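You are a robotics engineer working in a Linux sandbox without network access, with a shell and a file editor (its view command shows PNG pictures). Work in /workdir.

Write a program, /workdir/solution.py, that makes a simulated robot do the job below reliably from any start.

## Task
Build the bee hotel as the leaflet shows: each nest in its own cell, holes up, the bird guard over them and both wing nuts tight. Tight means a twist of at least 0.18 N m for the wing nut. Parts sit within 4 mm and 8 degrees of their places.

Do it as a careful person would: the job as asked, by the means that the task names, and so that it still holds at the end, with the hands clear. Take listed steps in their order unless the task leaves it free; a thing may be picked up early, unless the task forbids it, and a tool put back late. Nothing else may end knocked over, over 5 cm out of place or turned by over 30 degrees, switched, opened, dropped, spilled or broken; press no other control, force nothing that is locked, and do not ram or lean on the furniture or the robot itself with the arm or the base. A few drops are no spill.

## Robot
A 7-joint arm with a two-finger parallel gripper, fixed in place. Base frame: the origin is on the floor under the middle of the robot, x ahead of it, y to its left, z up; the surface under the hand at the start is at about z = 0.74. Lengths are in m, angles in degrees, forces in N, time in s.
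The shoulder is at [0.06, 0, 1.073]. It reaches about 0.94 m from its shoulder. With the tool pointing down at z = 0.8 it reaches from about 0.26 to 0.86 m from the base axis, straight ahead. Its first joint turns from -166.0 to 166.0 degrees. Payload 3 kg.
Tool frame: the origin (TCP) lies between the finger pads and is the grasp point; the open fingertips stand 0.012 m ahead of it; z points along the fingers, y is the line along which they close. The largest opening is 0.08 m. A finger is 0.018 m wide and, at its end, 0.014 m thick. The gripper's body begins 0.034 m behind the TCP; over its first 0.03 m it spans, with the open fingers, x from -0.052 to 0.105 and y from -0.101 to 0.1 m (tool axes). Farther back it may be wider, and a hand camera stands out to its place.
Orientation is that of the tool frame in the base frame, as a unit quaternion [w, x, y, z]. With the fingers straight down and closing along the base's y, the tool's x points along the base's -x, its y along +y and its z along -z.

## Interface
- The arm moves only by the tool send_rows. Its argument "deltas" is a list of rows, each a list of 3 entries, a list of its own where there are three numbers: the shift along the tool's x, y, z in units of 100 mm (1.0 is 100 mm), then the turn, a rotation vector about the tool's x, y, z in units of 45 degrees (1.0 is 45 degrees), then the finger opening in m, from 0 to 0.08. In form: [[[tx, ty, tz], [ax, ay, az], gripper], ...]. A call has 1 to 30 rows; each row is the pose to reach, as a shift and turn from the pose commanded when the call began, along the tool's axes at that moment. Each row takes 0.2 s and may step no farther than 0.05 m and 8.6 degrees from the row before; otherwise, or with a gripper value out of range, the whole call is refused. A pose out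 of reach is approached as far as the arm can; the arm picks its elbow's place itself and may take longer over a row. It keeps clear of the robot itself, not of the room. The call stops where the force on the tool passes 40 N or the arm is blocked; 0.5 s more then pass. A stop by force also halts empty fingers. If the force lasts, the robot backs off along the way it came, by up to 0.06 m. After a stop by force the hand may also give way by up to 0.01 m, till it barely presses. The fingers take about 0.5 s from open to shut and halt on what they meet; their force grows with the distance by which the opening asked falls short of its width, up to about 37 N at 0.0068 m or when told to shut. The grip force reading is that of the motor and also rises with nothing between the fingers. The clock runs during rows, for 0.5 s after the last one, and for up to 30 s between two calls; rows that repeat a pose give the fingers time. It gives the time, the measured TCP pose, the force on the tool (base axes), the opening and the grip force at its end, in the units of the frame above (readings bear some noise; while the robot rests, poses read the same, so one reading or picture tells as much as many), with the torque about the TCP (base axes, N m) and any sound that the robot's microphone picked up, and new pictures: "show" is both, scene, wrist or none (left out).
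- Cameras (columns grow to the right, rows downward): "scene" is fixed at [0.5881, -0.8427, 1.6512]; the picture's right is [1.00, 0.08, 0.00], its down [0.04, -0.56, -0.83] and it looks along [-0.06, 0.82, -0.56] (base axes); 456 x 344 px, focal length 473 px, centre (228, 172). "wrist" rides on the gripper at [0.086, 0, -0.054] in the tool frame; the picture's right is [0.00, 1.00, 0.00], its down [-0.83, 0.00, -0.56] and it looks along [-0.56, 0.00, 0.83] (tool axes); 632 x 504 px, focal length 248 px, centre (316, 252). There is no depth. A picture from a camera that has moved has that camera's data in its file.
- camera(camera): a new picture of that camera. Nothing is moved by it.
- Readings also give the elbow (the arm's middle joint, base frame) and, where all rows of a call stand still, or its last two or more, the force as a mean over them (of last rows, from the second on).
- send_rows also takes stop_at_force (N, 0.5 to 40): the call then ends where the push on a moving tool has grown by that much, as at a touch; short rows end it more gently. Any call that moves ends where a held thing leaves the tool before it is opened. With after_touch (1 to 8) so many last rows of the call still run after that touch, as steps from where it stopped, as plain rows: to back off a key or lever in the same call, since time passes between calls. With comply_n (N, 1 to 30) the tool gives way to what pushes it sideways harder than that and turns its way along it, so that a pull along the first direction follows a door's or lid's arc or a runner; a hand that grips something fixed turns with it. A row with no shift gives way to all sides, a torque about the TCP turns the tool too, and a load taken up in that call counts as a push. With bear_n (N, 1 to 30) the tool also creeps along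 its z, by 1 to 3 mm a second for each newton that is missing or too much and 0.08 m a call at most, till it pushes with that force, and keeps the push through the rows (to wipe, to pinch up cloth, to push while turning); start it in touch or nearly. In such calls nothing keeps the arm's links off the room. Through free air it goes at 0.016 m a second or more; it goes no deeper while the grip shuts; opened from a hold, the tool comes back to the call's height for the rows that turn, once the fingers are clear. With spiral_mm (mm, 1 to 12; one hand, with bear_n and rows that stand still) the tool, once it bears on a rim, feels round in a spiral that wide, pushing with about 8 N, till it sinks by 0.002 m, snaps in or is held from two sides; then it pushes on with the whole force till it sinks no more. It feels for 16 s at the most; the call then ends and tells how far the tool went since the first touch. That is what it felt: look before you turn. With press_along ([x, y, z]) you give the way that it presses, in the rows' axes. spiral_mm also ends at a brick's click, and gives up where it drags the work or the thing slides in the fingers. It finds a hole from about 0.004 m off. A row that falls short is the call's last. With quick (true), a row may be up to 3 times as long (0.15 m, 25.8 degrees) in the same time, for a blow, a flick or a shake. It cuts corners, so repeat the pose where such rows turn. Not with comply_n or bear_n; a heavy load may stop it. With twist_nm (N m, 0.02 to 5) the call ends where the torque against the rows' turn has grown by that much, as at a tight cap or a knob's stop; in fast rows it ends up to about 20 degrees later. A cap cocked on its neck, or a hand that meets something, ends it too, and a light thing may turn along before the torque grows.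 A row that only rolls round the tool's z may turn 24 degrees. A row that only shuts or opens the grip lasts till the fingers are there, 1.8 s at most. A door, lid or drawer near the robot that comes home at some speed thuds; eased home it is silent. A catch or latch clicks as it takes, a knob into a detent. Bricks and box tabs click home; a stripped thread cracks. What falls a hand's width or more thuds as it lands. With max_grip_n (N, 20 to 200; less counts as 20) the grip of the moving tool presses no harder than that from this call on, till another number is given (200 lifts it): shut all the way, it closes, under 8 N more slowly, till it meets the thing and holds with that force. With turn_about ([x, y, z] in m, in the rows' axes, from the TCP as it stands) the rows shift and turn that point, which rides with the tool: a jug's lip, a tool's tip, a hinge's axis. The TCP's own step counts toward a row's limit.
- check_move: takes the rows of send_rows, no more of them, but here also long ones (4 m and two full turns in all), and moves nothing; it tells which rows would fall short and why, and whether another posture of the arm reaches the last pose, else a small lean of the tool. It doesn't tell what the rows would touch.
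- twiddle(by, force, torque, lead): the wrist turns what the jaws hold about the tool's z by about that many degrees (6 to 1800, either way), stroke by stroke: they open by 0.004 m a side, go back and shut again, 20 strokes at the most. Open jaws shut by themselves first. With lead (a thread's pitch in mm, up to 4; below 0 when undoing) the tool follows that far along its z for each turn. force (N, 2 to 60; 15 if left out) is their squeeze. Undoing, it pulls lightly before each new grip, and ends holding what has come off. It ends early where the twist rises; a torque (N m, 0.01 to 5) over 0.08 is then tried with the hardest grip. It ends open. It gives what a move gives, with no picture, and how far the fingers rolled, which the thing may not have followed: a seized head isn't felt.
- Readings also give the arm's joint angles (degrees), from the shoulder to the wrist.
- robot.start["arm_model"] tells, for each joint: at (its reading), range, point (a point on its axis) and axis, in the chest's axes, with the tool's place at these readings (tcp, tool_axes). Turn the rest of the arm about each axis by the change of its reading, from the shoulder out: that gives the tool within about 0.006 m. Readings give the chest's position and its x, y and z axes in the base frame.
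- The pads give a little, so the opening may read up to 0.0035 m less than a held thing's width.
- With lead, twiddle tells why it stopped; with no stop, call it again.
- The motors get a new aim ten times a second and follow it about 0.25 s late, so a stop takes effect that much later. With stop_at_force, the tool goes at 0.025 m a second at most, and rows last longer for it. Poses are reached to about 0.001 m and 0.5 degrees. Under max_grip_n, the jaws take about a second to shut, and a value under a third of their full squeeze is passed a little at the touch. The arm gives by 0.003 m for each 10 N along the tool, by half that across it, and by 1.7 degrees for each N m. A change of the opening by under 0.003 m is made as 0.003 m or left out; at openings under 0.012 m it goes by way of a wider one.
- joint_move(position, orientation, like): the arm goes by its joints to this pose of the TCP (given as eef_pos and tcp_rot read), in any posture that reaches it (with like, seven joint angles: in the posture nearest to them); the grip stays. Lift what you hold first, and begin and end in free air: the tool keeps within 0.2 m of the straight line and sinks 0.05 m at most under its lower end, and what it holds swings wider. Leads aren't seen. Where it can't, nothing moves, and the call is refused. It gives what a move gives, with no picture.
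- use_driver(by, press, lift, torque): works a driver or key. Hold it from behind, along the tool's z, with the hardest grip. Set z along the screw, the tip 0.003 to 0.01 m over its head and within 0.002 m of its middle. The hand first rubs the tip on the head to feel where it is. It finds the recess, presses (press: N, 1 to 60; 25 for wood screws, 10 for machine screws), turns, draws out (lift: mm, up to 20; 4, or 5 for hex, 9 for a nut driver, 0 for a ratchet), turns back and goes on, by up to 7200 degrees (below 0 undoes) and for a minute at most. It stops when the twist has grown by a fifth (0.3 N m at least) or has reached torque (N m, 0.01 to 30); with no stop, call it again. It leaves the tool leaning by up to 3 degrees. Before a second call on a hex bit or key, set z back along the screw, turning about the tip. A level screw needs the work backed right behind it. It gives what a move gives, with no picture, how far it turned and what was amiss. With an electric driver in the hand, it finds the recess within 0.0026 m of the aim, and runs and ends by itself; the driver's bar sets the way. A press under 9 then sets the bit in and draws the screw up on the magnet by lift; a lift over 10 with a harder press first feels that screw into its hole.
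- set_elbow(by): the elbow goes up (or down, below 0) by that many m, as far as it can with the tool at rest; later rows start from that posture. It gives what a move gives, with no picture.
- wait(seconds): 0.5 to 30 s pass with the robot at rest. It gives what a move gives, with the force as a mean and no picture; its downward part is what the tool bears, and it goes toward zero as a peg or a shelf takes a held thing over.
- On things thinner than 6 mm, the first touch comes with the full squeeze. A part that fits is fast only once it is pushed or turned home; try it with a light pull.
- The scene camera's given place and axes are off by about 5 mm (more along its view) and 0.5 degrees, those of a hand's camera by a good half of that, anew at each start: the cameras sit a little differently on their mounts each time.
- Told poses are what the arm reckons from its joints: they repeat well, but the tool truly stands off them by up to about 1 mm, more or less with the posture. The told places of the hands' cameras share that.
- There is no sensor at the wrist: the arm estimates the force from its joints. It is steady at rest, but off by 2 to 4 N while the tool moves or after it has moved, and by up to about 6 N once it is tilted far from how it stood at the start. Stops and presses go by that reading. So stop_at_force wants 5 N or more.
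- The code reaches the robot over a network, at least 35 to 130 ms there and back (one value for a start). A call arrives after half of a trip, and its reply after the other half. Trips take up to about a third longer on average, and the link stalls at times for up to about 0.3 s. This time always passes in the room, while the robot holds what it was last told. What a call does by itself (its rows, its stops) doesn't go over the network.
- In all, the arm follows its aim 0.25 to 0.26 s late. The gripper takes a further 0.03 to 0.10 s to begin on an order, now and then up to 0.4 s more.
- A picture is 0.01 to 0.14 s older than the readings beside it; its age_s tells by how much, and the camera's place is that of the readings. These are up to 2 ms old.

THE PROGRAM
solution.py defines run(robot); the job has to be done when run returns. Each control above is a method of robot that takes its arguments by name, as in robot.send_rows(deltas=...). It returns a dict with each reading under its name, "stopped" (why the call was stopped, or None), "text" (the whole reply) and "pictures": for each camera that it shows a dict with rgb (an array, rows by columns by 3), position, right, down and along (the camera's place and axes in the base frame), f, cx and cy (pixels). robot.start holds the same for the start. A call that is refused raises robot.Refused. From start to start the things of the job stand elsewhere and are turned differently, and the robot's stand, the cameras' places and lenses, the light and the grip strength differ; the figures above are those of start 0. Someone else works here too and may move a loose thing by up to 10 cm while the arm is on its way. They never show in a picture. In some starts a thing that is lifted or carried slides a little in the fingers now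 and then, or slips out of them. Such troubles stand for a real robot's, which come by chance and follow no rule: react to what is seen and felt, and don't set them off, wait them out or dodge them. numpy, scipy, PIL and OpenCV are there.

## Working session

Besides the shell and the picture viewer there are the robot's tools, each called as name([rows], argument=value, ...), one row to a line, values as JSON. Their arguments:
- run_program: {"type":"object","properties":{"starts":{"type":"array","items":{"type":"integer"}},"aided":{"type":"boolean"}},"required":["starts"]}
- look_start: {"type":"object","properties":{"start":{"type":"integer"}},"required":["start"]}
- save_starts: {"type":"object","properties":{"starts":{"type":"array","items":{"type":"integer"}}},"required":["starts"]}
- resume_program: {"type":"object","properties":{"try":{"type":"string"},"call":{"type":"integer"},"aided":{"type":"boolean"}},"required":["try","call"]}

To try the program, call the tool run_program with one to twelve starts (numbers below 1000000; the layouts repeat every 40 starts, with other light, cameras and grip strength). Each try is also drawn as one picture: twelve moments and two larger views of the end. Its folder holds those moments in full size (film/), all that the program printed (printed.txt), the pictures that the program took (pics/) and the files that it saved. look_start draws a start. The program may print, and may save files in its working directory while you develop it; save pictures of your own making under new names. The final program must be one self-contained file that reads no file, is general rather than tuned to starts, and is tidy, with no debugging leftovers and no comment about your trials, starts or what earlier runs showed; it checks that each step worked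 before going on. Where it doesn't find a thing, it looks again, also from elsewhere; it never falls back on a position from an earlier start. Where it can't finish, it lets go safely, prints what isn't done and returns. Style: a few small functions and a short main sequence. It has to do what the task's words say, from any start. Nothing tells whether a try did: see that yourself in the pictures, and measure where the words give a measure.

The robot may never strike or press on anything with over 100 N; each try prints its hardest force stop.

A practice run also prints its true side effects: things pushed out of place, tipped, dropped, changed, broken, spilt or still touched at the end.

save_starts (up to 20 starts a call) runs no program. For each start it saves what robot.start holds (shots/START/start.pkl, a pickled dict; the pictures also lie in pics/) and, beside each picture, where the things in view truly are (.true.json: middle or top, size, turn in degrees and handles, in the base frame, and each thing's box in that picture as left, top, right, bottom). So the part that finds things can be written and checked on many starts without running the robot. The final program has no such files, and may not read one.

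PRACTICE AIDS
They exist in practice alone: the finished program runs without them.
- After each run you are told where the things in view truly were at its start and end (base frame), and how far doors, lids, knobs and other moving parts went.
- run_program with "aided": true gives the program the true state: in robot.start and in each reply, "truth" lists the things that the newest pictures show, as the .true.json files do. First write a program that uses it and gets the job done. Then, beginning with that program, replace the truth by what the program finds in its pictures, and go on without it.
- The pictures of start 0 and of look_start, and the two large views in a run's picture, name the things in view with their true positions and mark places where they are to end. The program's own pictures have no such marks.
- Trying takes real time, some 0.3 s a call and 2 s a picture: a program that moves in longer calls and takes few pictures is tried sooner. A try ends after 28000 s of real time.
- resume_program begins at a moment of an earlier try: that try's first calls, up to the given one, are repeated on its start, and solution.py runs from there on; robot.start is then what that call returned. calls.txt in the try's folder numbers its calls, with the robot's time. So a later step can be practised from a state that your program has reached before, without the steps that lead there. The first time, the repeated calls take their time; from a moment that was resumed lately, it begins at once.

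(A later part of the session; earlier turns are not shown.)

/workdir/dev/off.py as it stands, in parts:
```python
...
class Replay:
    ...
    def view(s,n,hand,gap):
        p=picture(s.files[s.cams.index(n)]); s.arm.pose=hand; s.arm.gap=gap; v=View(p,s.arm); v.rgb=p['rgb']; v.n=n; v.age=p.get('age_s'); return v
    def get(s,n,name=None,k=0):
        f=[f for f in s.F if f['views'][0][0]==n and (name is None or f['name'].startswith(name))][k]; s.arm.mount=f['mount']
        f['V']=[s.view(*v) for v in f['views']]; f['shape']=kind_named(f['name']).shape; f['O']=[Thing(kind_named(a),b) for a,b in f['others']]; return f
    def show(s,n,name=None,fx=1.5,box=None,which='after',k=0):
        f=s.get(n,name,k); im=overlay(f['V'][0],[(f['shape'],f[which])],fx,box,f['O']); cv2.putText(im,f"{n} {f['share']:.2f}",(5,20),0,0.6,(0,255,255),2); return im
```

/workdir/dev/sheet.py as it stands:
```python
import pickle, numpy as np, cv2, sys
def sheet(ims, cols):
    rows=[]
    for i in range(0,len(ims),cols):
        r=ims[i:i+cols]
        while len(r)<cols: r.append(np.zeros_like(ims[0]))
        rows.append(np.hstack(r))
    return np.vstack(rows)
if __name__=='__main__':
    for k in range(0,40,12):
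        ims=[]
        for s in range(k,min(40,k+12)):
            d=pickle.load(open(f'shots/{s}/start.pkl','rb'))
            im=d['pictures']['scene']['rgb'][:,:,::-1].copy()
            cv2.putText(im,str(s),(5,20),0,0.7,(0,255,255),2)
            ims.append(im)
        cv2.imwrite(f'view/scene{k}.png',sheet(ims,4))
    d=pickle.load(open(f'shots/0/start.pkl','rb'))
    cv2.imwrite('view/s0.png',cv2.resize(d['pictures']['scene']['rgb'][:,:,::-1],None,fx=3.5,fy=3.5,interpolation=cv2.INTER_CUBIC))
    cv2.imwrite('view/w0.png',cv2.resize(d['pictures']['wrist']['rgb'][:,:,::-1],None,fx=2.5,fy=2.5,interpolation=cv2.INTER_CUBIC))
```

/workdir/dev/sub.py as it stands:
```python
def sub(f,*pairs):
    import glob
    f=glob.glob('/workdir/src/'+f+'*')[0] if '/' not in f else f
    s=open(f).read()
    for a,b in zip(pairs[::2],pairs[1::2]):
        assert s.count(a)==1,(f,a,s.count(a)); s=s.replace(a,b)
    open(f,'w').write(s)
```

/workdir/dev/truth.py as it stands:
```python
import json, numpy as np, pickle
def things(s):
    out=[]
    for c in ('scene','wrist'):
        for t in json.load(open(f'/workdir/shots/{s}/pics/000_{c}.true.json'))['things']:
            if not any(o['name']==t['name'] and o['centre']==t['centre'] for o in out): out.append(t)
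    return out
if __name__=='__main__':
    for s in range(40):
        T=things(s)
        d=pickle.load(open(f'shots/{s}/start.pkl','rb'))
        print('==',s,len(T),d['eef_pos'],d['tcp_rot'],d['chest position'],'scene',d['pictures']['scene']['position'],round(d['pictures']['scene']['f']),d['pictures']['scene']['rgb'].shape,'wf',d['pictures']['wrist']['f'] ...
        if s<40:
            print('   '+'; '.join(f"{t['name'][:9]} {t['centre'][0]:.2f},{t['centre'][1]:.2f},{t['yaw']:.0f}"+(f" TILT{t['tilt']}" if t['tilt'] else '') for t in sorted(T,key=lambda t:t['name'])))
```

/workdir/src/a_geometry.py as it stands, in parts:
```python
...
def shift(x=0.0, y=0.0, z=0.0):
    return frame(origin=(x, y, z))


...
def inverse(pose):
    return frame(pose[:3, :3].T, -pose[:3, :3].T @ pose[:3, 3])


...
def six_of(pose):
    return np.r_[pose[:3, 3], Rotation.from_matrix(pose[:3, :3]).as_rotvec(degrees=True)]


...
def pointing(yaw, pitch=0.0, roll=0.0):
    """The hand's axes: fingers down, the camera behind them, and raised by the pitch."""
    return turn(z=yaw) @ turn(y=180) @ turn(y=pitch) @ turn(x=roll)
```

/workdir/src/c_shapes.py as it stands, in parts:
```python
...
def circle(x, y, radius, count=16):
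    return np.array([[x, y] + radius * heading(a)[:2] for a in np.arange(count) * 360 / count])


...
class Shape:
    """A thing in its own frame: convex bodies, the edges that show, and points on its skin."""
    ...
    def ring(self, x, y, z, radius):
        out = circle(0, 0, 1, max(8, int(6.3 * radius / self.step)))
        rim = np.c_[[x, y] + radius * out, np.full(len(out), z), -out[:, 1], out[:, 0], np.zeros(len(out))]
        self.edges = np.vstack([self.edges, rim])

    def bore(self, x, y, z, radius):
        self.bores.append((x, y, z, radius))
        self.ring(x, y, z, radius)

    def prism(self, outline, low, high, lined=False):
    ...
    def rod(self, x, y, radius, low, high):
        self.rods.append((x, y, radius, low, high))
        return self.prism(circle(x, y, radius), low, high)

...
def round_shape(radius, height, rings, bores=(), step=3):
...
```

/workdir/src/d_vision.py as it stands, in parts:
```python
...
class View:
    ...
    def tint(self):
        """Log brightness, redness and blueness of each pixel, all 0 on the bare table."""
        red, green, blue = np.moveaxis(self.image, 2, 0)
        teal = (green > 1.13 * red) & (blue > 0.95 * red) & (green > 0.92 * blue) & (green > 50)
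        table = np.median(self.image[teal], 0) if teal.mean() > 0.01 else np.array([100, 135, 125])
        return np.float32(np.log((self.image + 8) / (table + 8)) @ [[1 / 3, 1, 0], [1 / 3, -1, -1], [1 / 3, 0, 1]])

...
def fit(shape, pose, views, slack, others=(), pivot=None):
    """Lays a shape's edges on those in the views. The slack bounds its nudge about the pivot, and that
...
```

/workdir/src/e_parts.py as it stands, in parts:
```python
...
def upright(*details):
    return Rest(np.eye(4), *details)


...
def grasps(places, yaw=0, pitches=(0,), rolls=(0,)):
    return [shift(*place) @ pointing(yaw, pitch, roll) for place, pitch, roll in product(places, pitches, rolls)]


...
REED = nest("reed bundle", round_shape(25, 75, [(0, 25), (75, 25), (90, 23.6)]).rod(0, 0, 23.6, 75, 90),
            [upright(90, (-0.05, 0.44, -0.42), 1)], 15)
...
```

View /workdir/view/a.png

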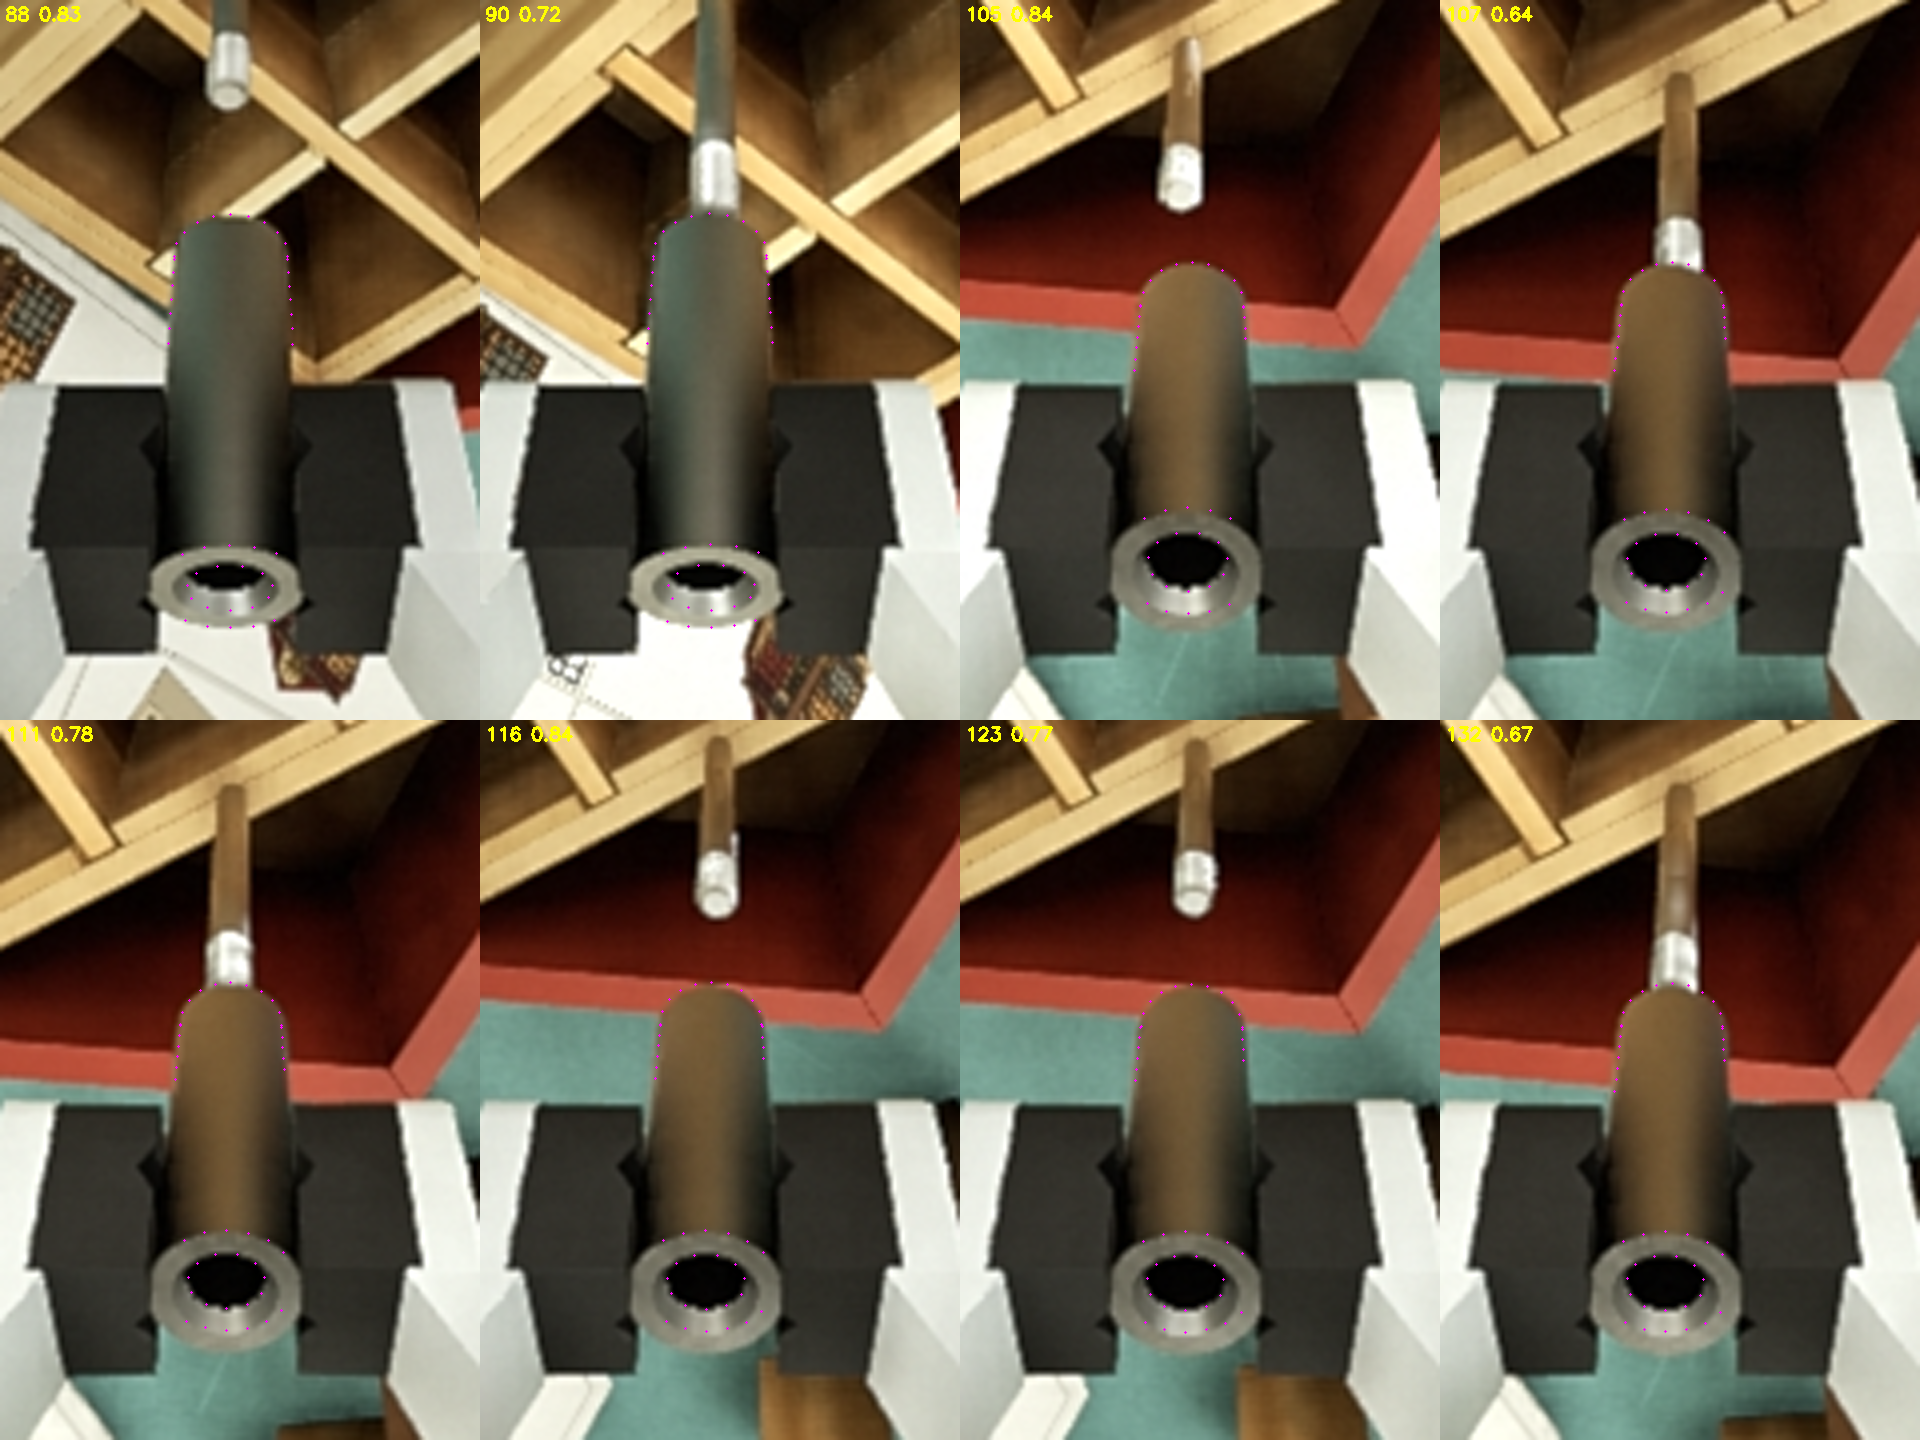

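```bash
cd /workdir && python - <<'E'
import sys; sys.path.insert(0,'dev')
from off import *
R=Replay('014_start0'); b=(176,120,456,450)
cv2.imwrite('view/a.png',sheet([R.show(122,'nest log',2.3,b,k=1),R.show(140,'reed',2.3,b,k=1),R.show(158,'pale',2.3,b,k=1),R.show(175,'red',2.3,b,k=1),R.show(134,'reed',2.3,(176,20,456,350)),R.show(132,'reed',2.3,(176,20,456,350))],3))
E
head -c 900 $(ls shots/0/pics/*wrist*.true.json)
```

```text
{"time_s": 0.0, "things": [{"name": "bee hotel case", "centre": [0.423, 0.431, 0.814], "size": [0.22, 0.205, 0.149], "yaw": -78.0, "tilt": 0, "foot_top_z": [0.74, 0.889], "box": [233, 220, 379, 350]}, {"name": "long divider", "centre": [0.577, 0.189, 0.79], "size": [0.176, 0.006, 0.07], "yaw": -35.0, "tilt": 0, "foot_top_z": [0.755, 0.825], "box": [208, 310, 220, 325]}, {"name": "short divider", "centre": [0.519, 0.154, 0.79], "size": [0.119, 0.006, 0.07], "yaw": -35.0, "tilt": 0, "foot_top_z": [0.755, 0.825], "box": [157, 297, 191, 350]}, {"name": "spacer", "centre": [0.723, 0.294, 0.759], "size": [0.013, 0.013, 0.038], "yaw": -92.0, "tilt": 0, "foot_top_z": [0.74, 0.778], "box": [254, 362, 262, 379]}, {"name": "short divider", "centre": [0.486, 0.106, 0.79], "size": [0.119, 0.006, 0.07], "yaw": -35.0, "tilt": 0, "foot_top_z": [0.755, 0.825], "box": [122, 285, 161, 348]}, {"name": "spac
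```

View /workdir/view/a.png

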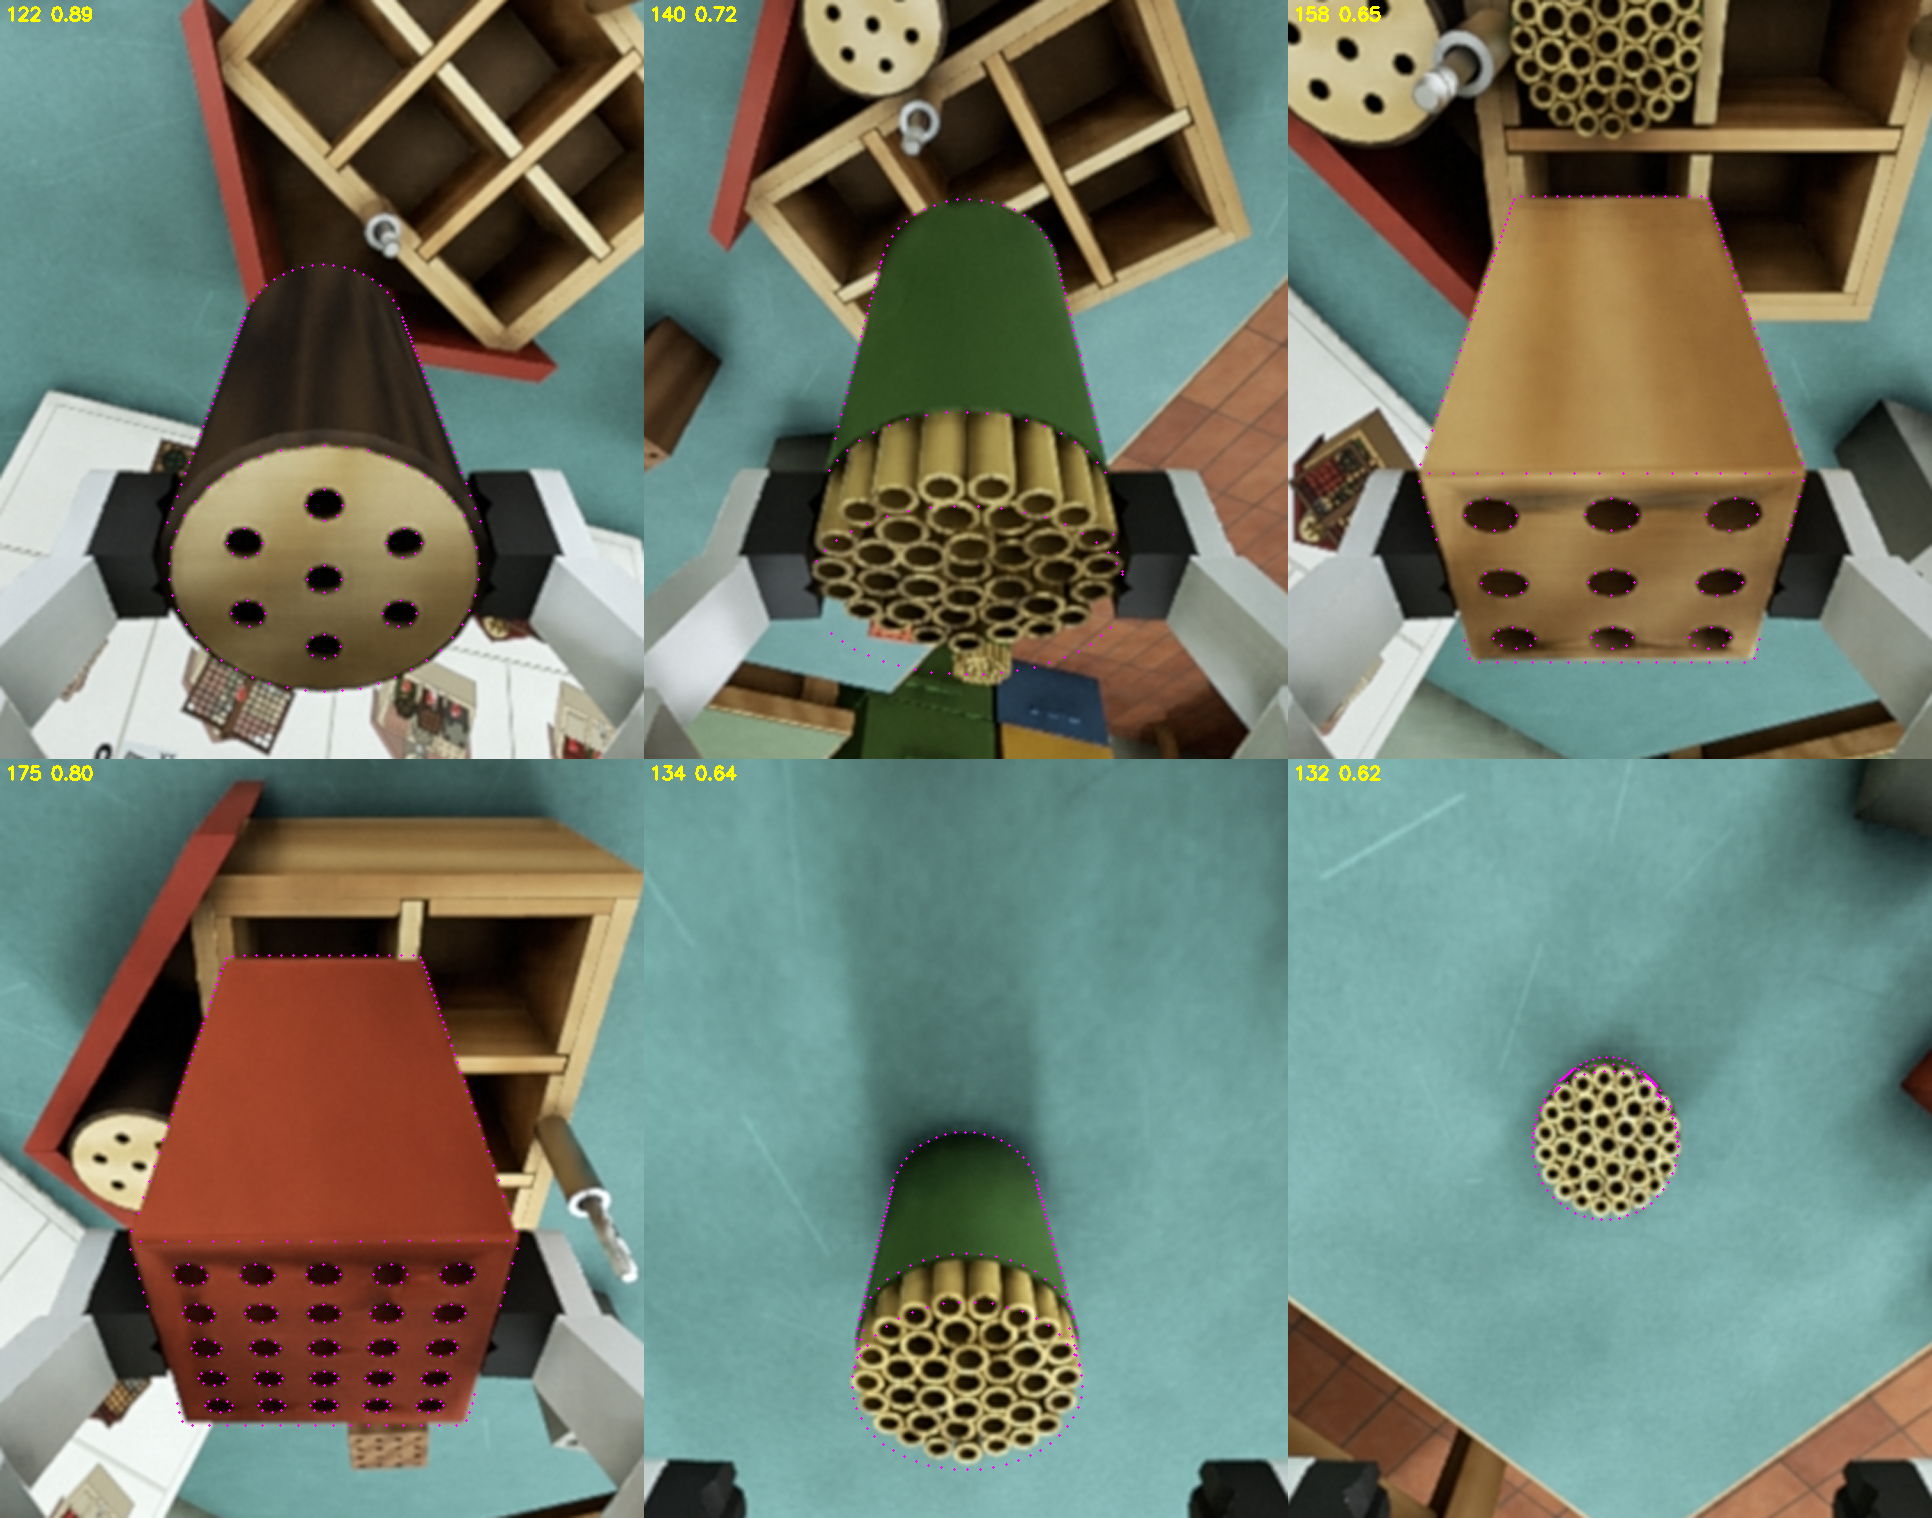

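```bash
cd /workdir && python - <<'E'
import sys; sys.path.insert(0,'dev')
from off import *
R=Replay('014_start0')
fs=[R.get(134,'reed'),R.get(140,'reed'),R.get(142,'reed')]
def reed(zs,rs,zt,rt): return round_shape(rs, zs, [(0, rs), (zs, rs), (zt, rt)]).rod(0, 0, rt, zs, zt)
for p in [(75,25,90,23.6),(75,25,85,23.6),(75,25,86,23.6),(75,25,84,23.6),(75,25,85,23),(75,25,85,24.2),(74,25,85,23.6),(76,25,85,23.6),(75,24.6,85,23.6),(73,25,84,23.6)]:
    S=reed(*p); o=[]
    for f in fs:
        pv=f['pivot']; P=f['before'] if pv is None else pv@inverse(REED.grasps[3])
        q,s=fit(S,P,f['V'],(3,3,0,0,0,0) if pv is None else (3,.5,3,1,2,0),f['O'],pv); o.append(f'{s:.2f} {six_of(inverse(P)@q)[:5]}')
    print(p,*o)
R=Replay('014_start44')
fs=[(R.get(n,'spacer'),g) for n,g in ((88,0),(90,0),(105,15),(107,15),(111,15),(132,15))]
def spacer(ro,ri,d):
    s=Shape(1.5).rod(0,0,6.5,d,38-d)
    for z in (0,38): s.ring(0,0,z,6.5); s.ring(0,0,z,ro); s.ring(0,0,abs(z-d),ri)
    return s
for p in [(4.55,3.35,1.2),(4.4,3.3,1.2),(4.55,3.35,1.6),(4.7,3.5,1.2),(4.5,3.25,1.25)]:
    S=spacer(*p); o=[]
    for f,g in fs:
        pv=f['pivot']; P=pv@inverse(shift(z=34)@pointing(0,g))
        q,s=fit(S,P,f['V'],(5, 0.6, 7, 1.5, 8, 0),f['O'],pv); o.append(f'{s:.2f} {six_of(inverse(P)@q)[[0,2,4]]}')
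    print(p,*o)
E
```

```text
(75, 25, 90, 23.6) 0.65 [-0.3   0.19 -0.   -0.   -0.  ] 0.75 [0.39 0.65 1.61 0.63 0.53] 0.67 [0.16 0.77 1.65 0.68 0.61]
(75, 25, 85, 23.6) 0.66 [-0.02  0.18  0.   -0.    0.  ] 0.69 [0.31 0.64 1.96 0.62 0.48] 0.62 [0.13 0.83 1.8  0.76 0.66]
(75, 25, 86, 23.6) 0.65 [-0.11  0.22 -0.   -0.    0.  ] 0.66 [0.39 0.71 1.09 0.7  0.7 ] 0.61 [0.29 0.85 0.84 0.83 0.91]
(75, 25, 84, 23.6) 0.65 [-0.03  0.17  0.   -0.    0.  ] 0.66 [0.27 0.71 0.7  0.72 1.04] 0.60 [0.15 0.81 1.85 0.75 0.54]
(75, 25, 85, 23) 0.65 [-0.09  0.18  0.   -0.    0.  ] 0.64 [0.31 0.62 1.81 0.58 0.57] 0.63 [0.17 0.81 2.   0.73 0.51]
(75, 25, 85, 24.2) 0.70 [-0.11  0.22 -0.   -0.    0.  ] 0.73 [0.36 0.73 1.75 0.74 0.46] 0.68 [0.17 0.85 1.62 0.82 0.62]
(74, 25, 85, 23.6) 0.66 [ 0.08  0.18  0.   -0.    0.  ] 0.66 [0.15 0.68 2.06 0.68 0.89] 0.64 [0.05 0.85 1.77 0.8  1.11]
(76, 25, 85, 23.6) 0.65 [-0.03  0.19  0.   -0.    0.  ] 0.63 [0.56 0.62 1.61 0.58 0.01] 0.57 [0.34 0.88 1.78 0.79 0.05]
(75, 24.6, 85, 23.6) 0.62 [-0.54 -0.02  0.   -0.    0.  ] 0.67 [-0.71  0.83  2.58  0.87  0.25] 0.63 [-0.64  0.97  2.38  1.    0.36]
(73, 25, 84, 23.6) 0.65 [0.08 0.14 0.   0.   0.  ] 0.67 [-0.09  0.68  2.68  0.68  1.25] 0.66 [-0.22  0.76  2.86  0.72  1.26]
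(4.55, 3.35, 1.2) 0.84 [ 0.41 -0.34  0.22] 0.75 [ 0.33 -0.34  0.33] 0.85 [ 0.11 -1.18  0.55] 0.86 [-0.03 -0.84  0.12] 0.85 [-0.1  -0.79  0.13] 0.82 [ 0.05 -0.57 -0.12]
(4.4, 3.3, 1.2) 0.82 [ 0.27 -0.2   0.05] 0.75 [ 0.15 -0.17  0.13] 0.91 [-0.11 -0.76  0.16] 0.90 [-0.33 -0.36 -0.12] 0.91 [-0.28 -0.47 -0.06] 0.87 [-0.25 -0.06 -0.42]
(4.55, 3.35, 1.6) 0.86 [ 0.37 -0.26  0.09] 0.80 [ 0.21 -0.21  0.12] 0.86 [ 0.17 -1.28  0.71] 0.94 [-0.01 -0.89  0.29] 0.89 [-0.08 -0.83  0.33] 0.86 [ 0.02 -0.51 -0.12]
(4.7, 3.5, 1.2) 0.75 [ 0.48 -0.42  0.24] 0.66 [ 0.38 -0.41  0.36] 0.75 [ 0.53 -1.93  1.24] 0.68 [ 0.08 -1.03  0.21] 0.67 [ 0.02 -0.99  0.25] 0.68 [ 0.18 -0.78 -0.02]
(4.5, 3.25, 1.25) 0.83 [ 0.36 -0.26  0.1 ] 0.75 [ 0.25 -0.27  0.24] 0.91 [-0.   -0.95  0.3 ] 0.93 [-0.13 -0.69  0.04] 0.90 [-0.18 -0.65  0.05] 0.90 [-0.05 -0.39 -0.23]
```

```bash
cd /workdir && grep -l leaflet shots/*/pics/*.true.json | wc -l; grep -l 'divider board' shots/*/pics/*.true.json | wc -l; cat dev/truth.py; python - <<'E'
import sys; sys.path.insert(0,'dev')
from sub import sub
sub('c_','''def guard_shape():''','''def spacer_shape():
    spacer = Shape(1.5).rod(0, 0, 6.5, 1.3, 36.7)
    for z, sunk in ((0, 1.3), (38, 36.7)):
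        spacer.ring(0, 0, z, 6.5)
        spacer.ring(0, 0, z, 4.45)
        spacer.bore(0, 0, sunk, 3.25)
    return spacer


def guard_shape():''')
sub('e_','round_shape(6.5, 38, [(0, 6.5), (38, 6.5)], [(0, 0, 3.6)], step=2),\n              [','spacer_shape(), [',
'round_shape(25, 75, [(0, 25), (75, 25), (90, 23.6)]).rod(0, 0, 23.6, 75, 90)','round_shape(25, 75, [(0, 25), (75, 25), (85, 24.2)]).rod(0, 0, 24.2, 75, 85).prism(circle(0, 0, 14), 85, 90)',
'upright(90, (-0.05, 0.44, -0.42), 1)','upright(86, (-0.05, 0.44, -0.42, 0.7), 1)')
sub('f_','(z == rest.face)','(abs(z - rest.face) < 2)',
'''    unlike = (((view.tint - np.float32(rest.tint)) / np.float32([0.28, 0.14, 0.13])) ** 2).sum(2)
''','''    mottle = rest.tint[3] if len(rest.tint) > 3 else 0.28
    unlike = (((view.tint - np.float32(rest.tint[:3])) / np.float32([mottle, 0.14, 0.13])) ** 2).sum(2)
''','if share > 0.55 and contrast','if share > 0.48 and contrast')
E
python dev/tfind.py 010 014_start0 014_start44 013_start41 008_start52
```

```text
0
0
import json, numpy as np, pickle
def things(s):
    out=[]
    for c in ('scene','wrist'):
        for t in json.load(open(f'/workdir/shots/{s}/pics/000_{c}.true.json'))['things']:
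            if not any(o['name']==t['name'] and o['centre']==t['centre'] for o in out): out.append(t)
    return out
if __name__=='__main__':
    for s in range(40):
        T=things(s)
        d=pickle.load(open(f'shots/{s}/start.pkl','rb'))
        print('==',s,len(T),d['eef_pos'],d['tcp_rot'],d['chest position'],'scene',d['pictures']['scene']['position'],round(d['pictures']['scene']['f']),d['pictures']['scene']['rgb'].shape,'wf',d['pictures']['wrist']['f'],d['pictures']['wrist']['rgb'].shape)
        if s<40:
            print('   '+'; '.join(f"{t['name'][:9]} {t['centre'][0]:.2f},{t['centre'][1]:.2f},{t['yaw']:.0f}"+(f" TILT{t['tilt']}" if t['tilt'] else '') for t in sorted(T,key=lambda t:t['name'])))
010 15s case 0.44,0.90 (0.22,0.47) | leaflet 0.61,0.83 (0.56,0.86) [ 0.43  0.56 -0.75 -0.25 -0.82 -0.54] 0.89 | long 0.78,0.82 (0.50,0.63) | short 0.75,0.85 (0.55,0.54) | short 0.72,0.82 (0.54,0.49) | board 0.55,0.79 (0.37,0.59) | guard 0.59,0.92 (0.30,0.55) | log 0.62,0.90 (0.13,0.75) | pale 0.62,0.87 (0.15,0.35) | red 0.52,0.90 (0.13,0.33) | grey 0.82,0.86 (0.21,0.30) | brown 0.61,0.88 (0.15,0.39) | reed 0.31,0.80 (0.15,0.34) | reed 0.35,0.74 (0.15,0.34) | nut 0.45,0.76 | nut 0.32,0.85 | spacer 0.57,0.93 (0.36,0.57) | spacer 0.51,0.92 (0.36,0.53)
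014_start0 14s case 0.67,0.90 (0.32,0.28) | leaflet 0.67,0.80 (0.60,0.80) [ 1.74 -0.87  1.54  0.05 -0.5  -0.28] 0.88 | long 0.73,0.75 (0.49,0.49) | short 0.74,0.80 (0.57,0.49) | short 0.73,0.72 (0.56,0.41) | board 0.53,0.75 (0.36,0.54) | guard 0.64,0.93 (0.29,0.49) | log 0.61,0.64 (0.14,0.33) | pale 0.65,0.85 (0.17,0.38) | red 0.48,0.87 | grey 0.79,0.82 (0.20,0.22) | brown 0.63,0.81 (0.16,0.47) | reed 0.57,0.73 (0.24,0.30) | reed 0.46,0.64 (0.24,0.30) | nut 0.52,0.84 | nut 0.40,0.80 | spacer 0.70,0.74 (0.39,0.53) | spacer 0.61,0.69 (0.43,0.43)
014_start44 15s case 0.56,0.94 (0.29,0.38) | leaflet 0.63,0.84 (0.57,0.84) [ 0.65 -1.22  2.15 -0.9  -0.52 -0.28] 0.91 | long 0.60,0.71 (0.46,0.51) | short 0.68,0.79 (0.52,0.48) | short 0.68,0.75 (0.50,0.47) | board 0.55,0.72 (0.38,0.55) | guard 0.61,0.96 (0.31,0.53) | log 0.53,0.79 (0.16,0.35) | pale 0.54,0.81 (0.17,0.30) | red 0.35,0.87 | grey 0.77,0.82 (0.17,0.33) | brown 0.68,0.84 (0.16,0.41) | reed 0.45,0.77 (0.29,0.27) | reed 0.46,0.69 (0.29,0.27) | nut 0.63,0.91 | nut 0.36,0.88 | spacer 0.59,0.83 (0.41,0.54) | spacer 0.56,0.77 (0.29,0.43)
013_start41 15s case 0.59,0.95 (0.28,0.34) | leaflet 0.65,0.84 (0.65,0.84) [ 0.1  -0.    0.05  0.02 -0.1  -0.01] 0.76 | long 0.74,0.69 (0.51,0.54) | short 0.75,0.85 (0.60,0.55) | short 0.74,0.74 (0.57,0.46) | board 0.53,0.72 (0.37,0.52) | guard 0.58,0.96 (0.26,0.52) | log 0.64,0.87 (0.16,0.34) | pale 0.63,0.94 (0.16,0.37) | red 0.59,0.92 (0.14,0.28) | grey 0.82,0.89 (0.20,0.29) | brown 0.65,0.82 (0.14,0.40) | reed 0.45,0.73 (0.17,0.41) | reed 0.36,0.79 (0.17,0.41) | nut 0.52,0.83 | nut 0.37,0.85 | spacer 0.61,0.87 (0.27,0.62) | spacer 0.60,0.83 (0.20,0.48)
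008_start52 16s case 0.62,0.94 (0.31,0.36) | leaflet 0.59,0.81 (0.54,0.80) [ 0.39 -0.48  0.99 -0.06 -0.43 -0.22] 0.85 | long 0.70,0.67 (0.43,0.49) | short 0.70,0.81 (0.54,0.51) | short 0.70,0.78 (0.54,0.50) | board 0.51,0.74 (0.35,0.56) | guard 0.57,0.92 (0.29,0.51) | log 0.63,0.81 (0.12,0.40) | pale 0.68,0.82 (0.17,0.30) | red 0.60,0.84 (0.16,0.35) | grey 0.76,0.82 (0.23,0.28) | brown 0.66,0.84 (0.12,0.39) | reed 0.54,0.78 (0.21,0.44) | reed 0.53,0.73 (0.21,0.44) | nut 0.61,0.93 | nut 0.18,0.90 | spacer 0.61,0.81 (0.28,0.57) | spacer 0.44,0.71 ERR5 [510.18 355.08 750.12] (0.31,0.59)
```

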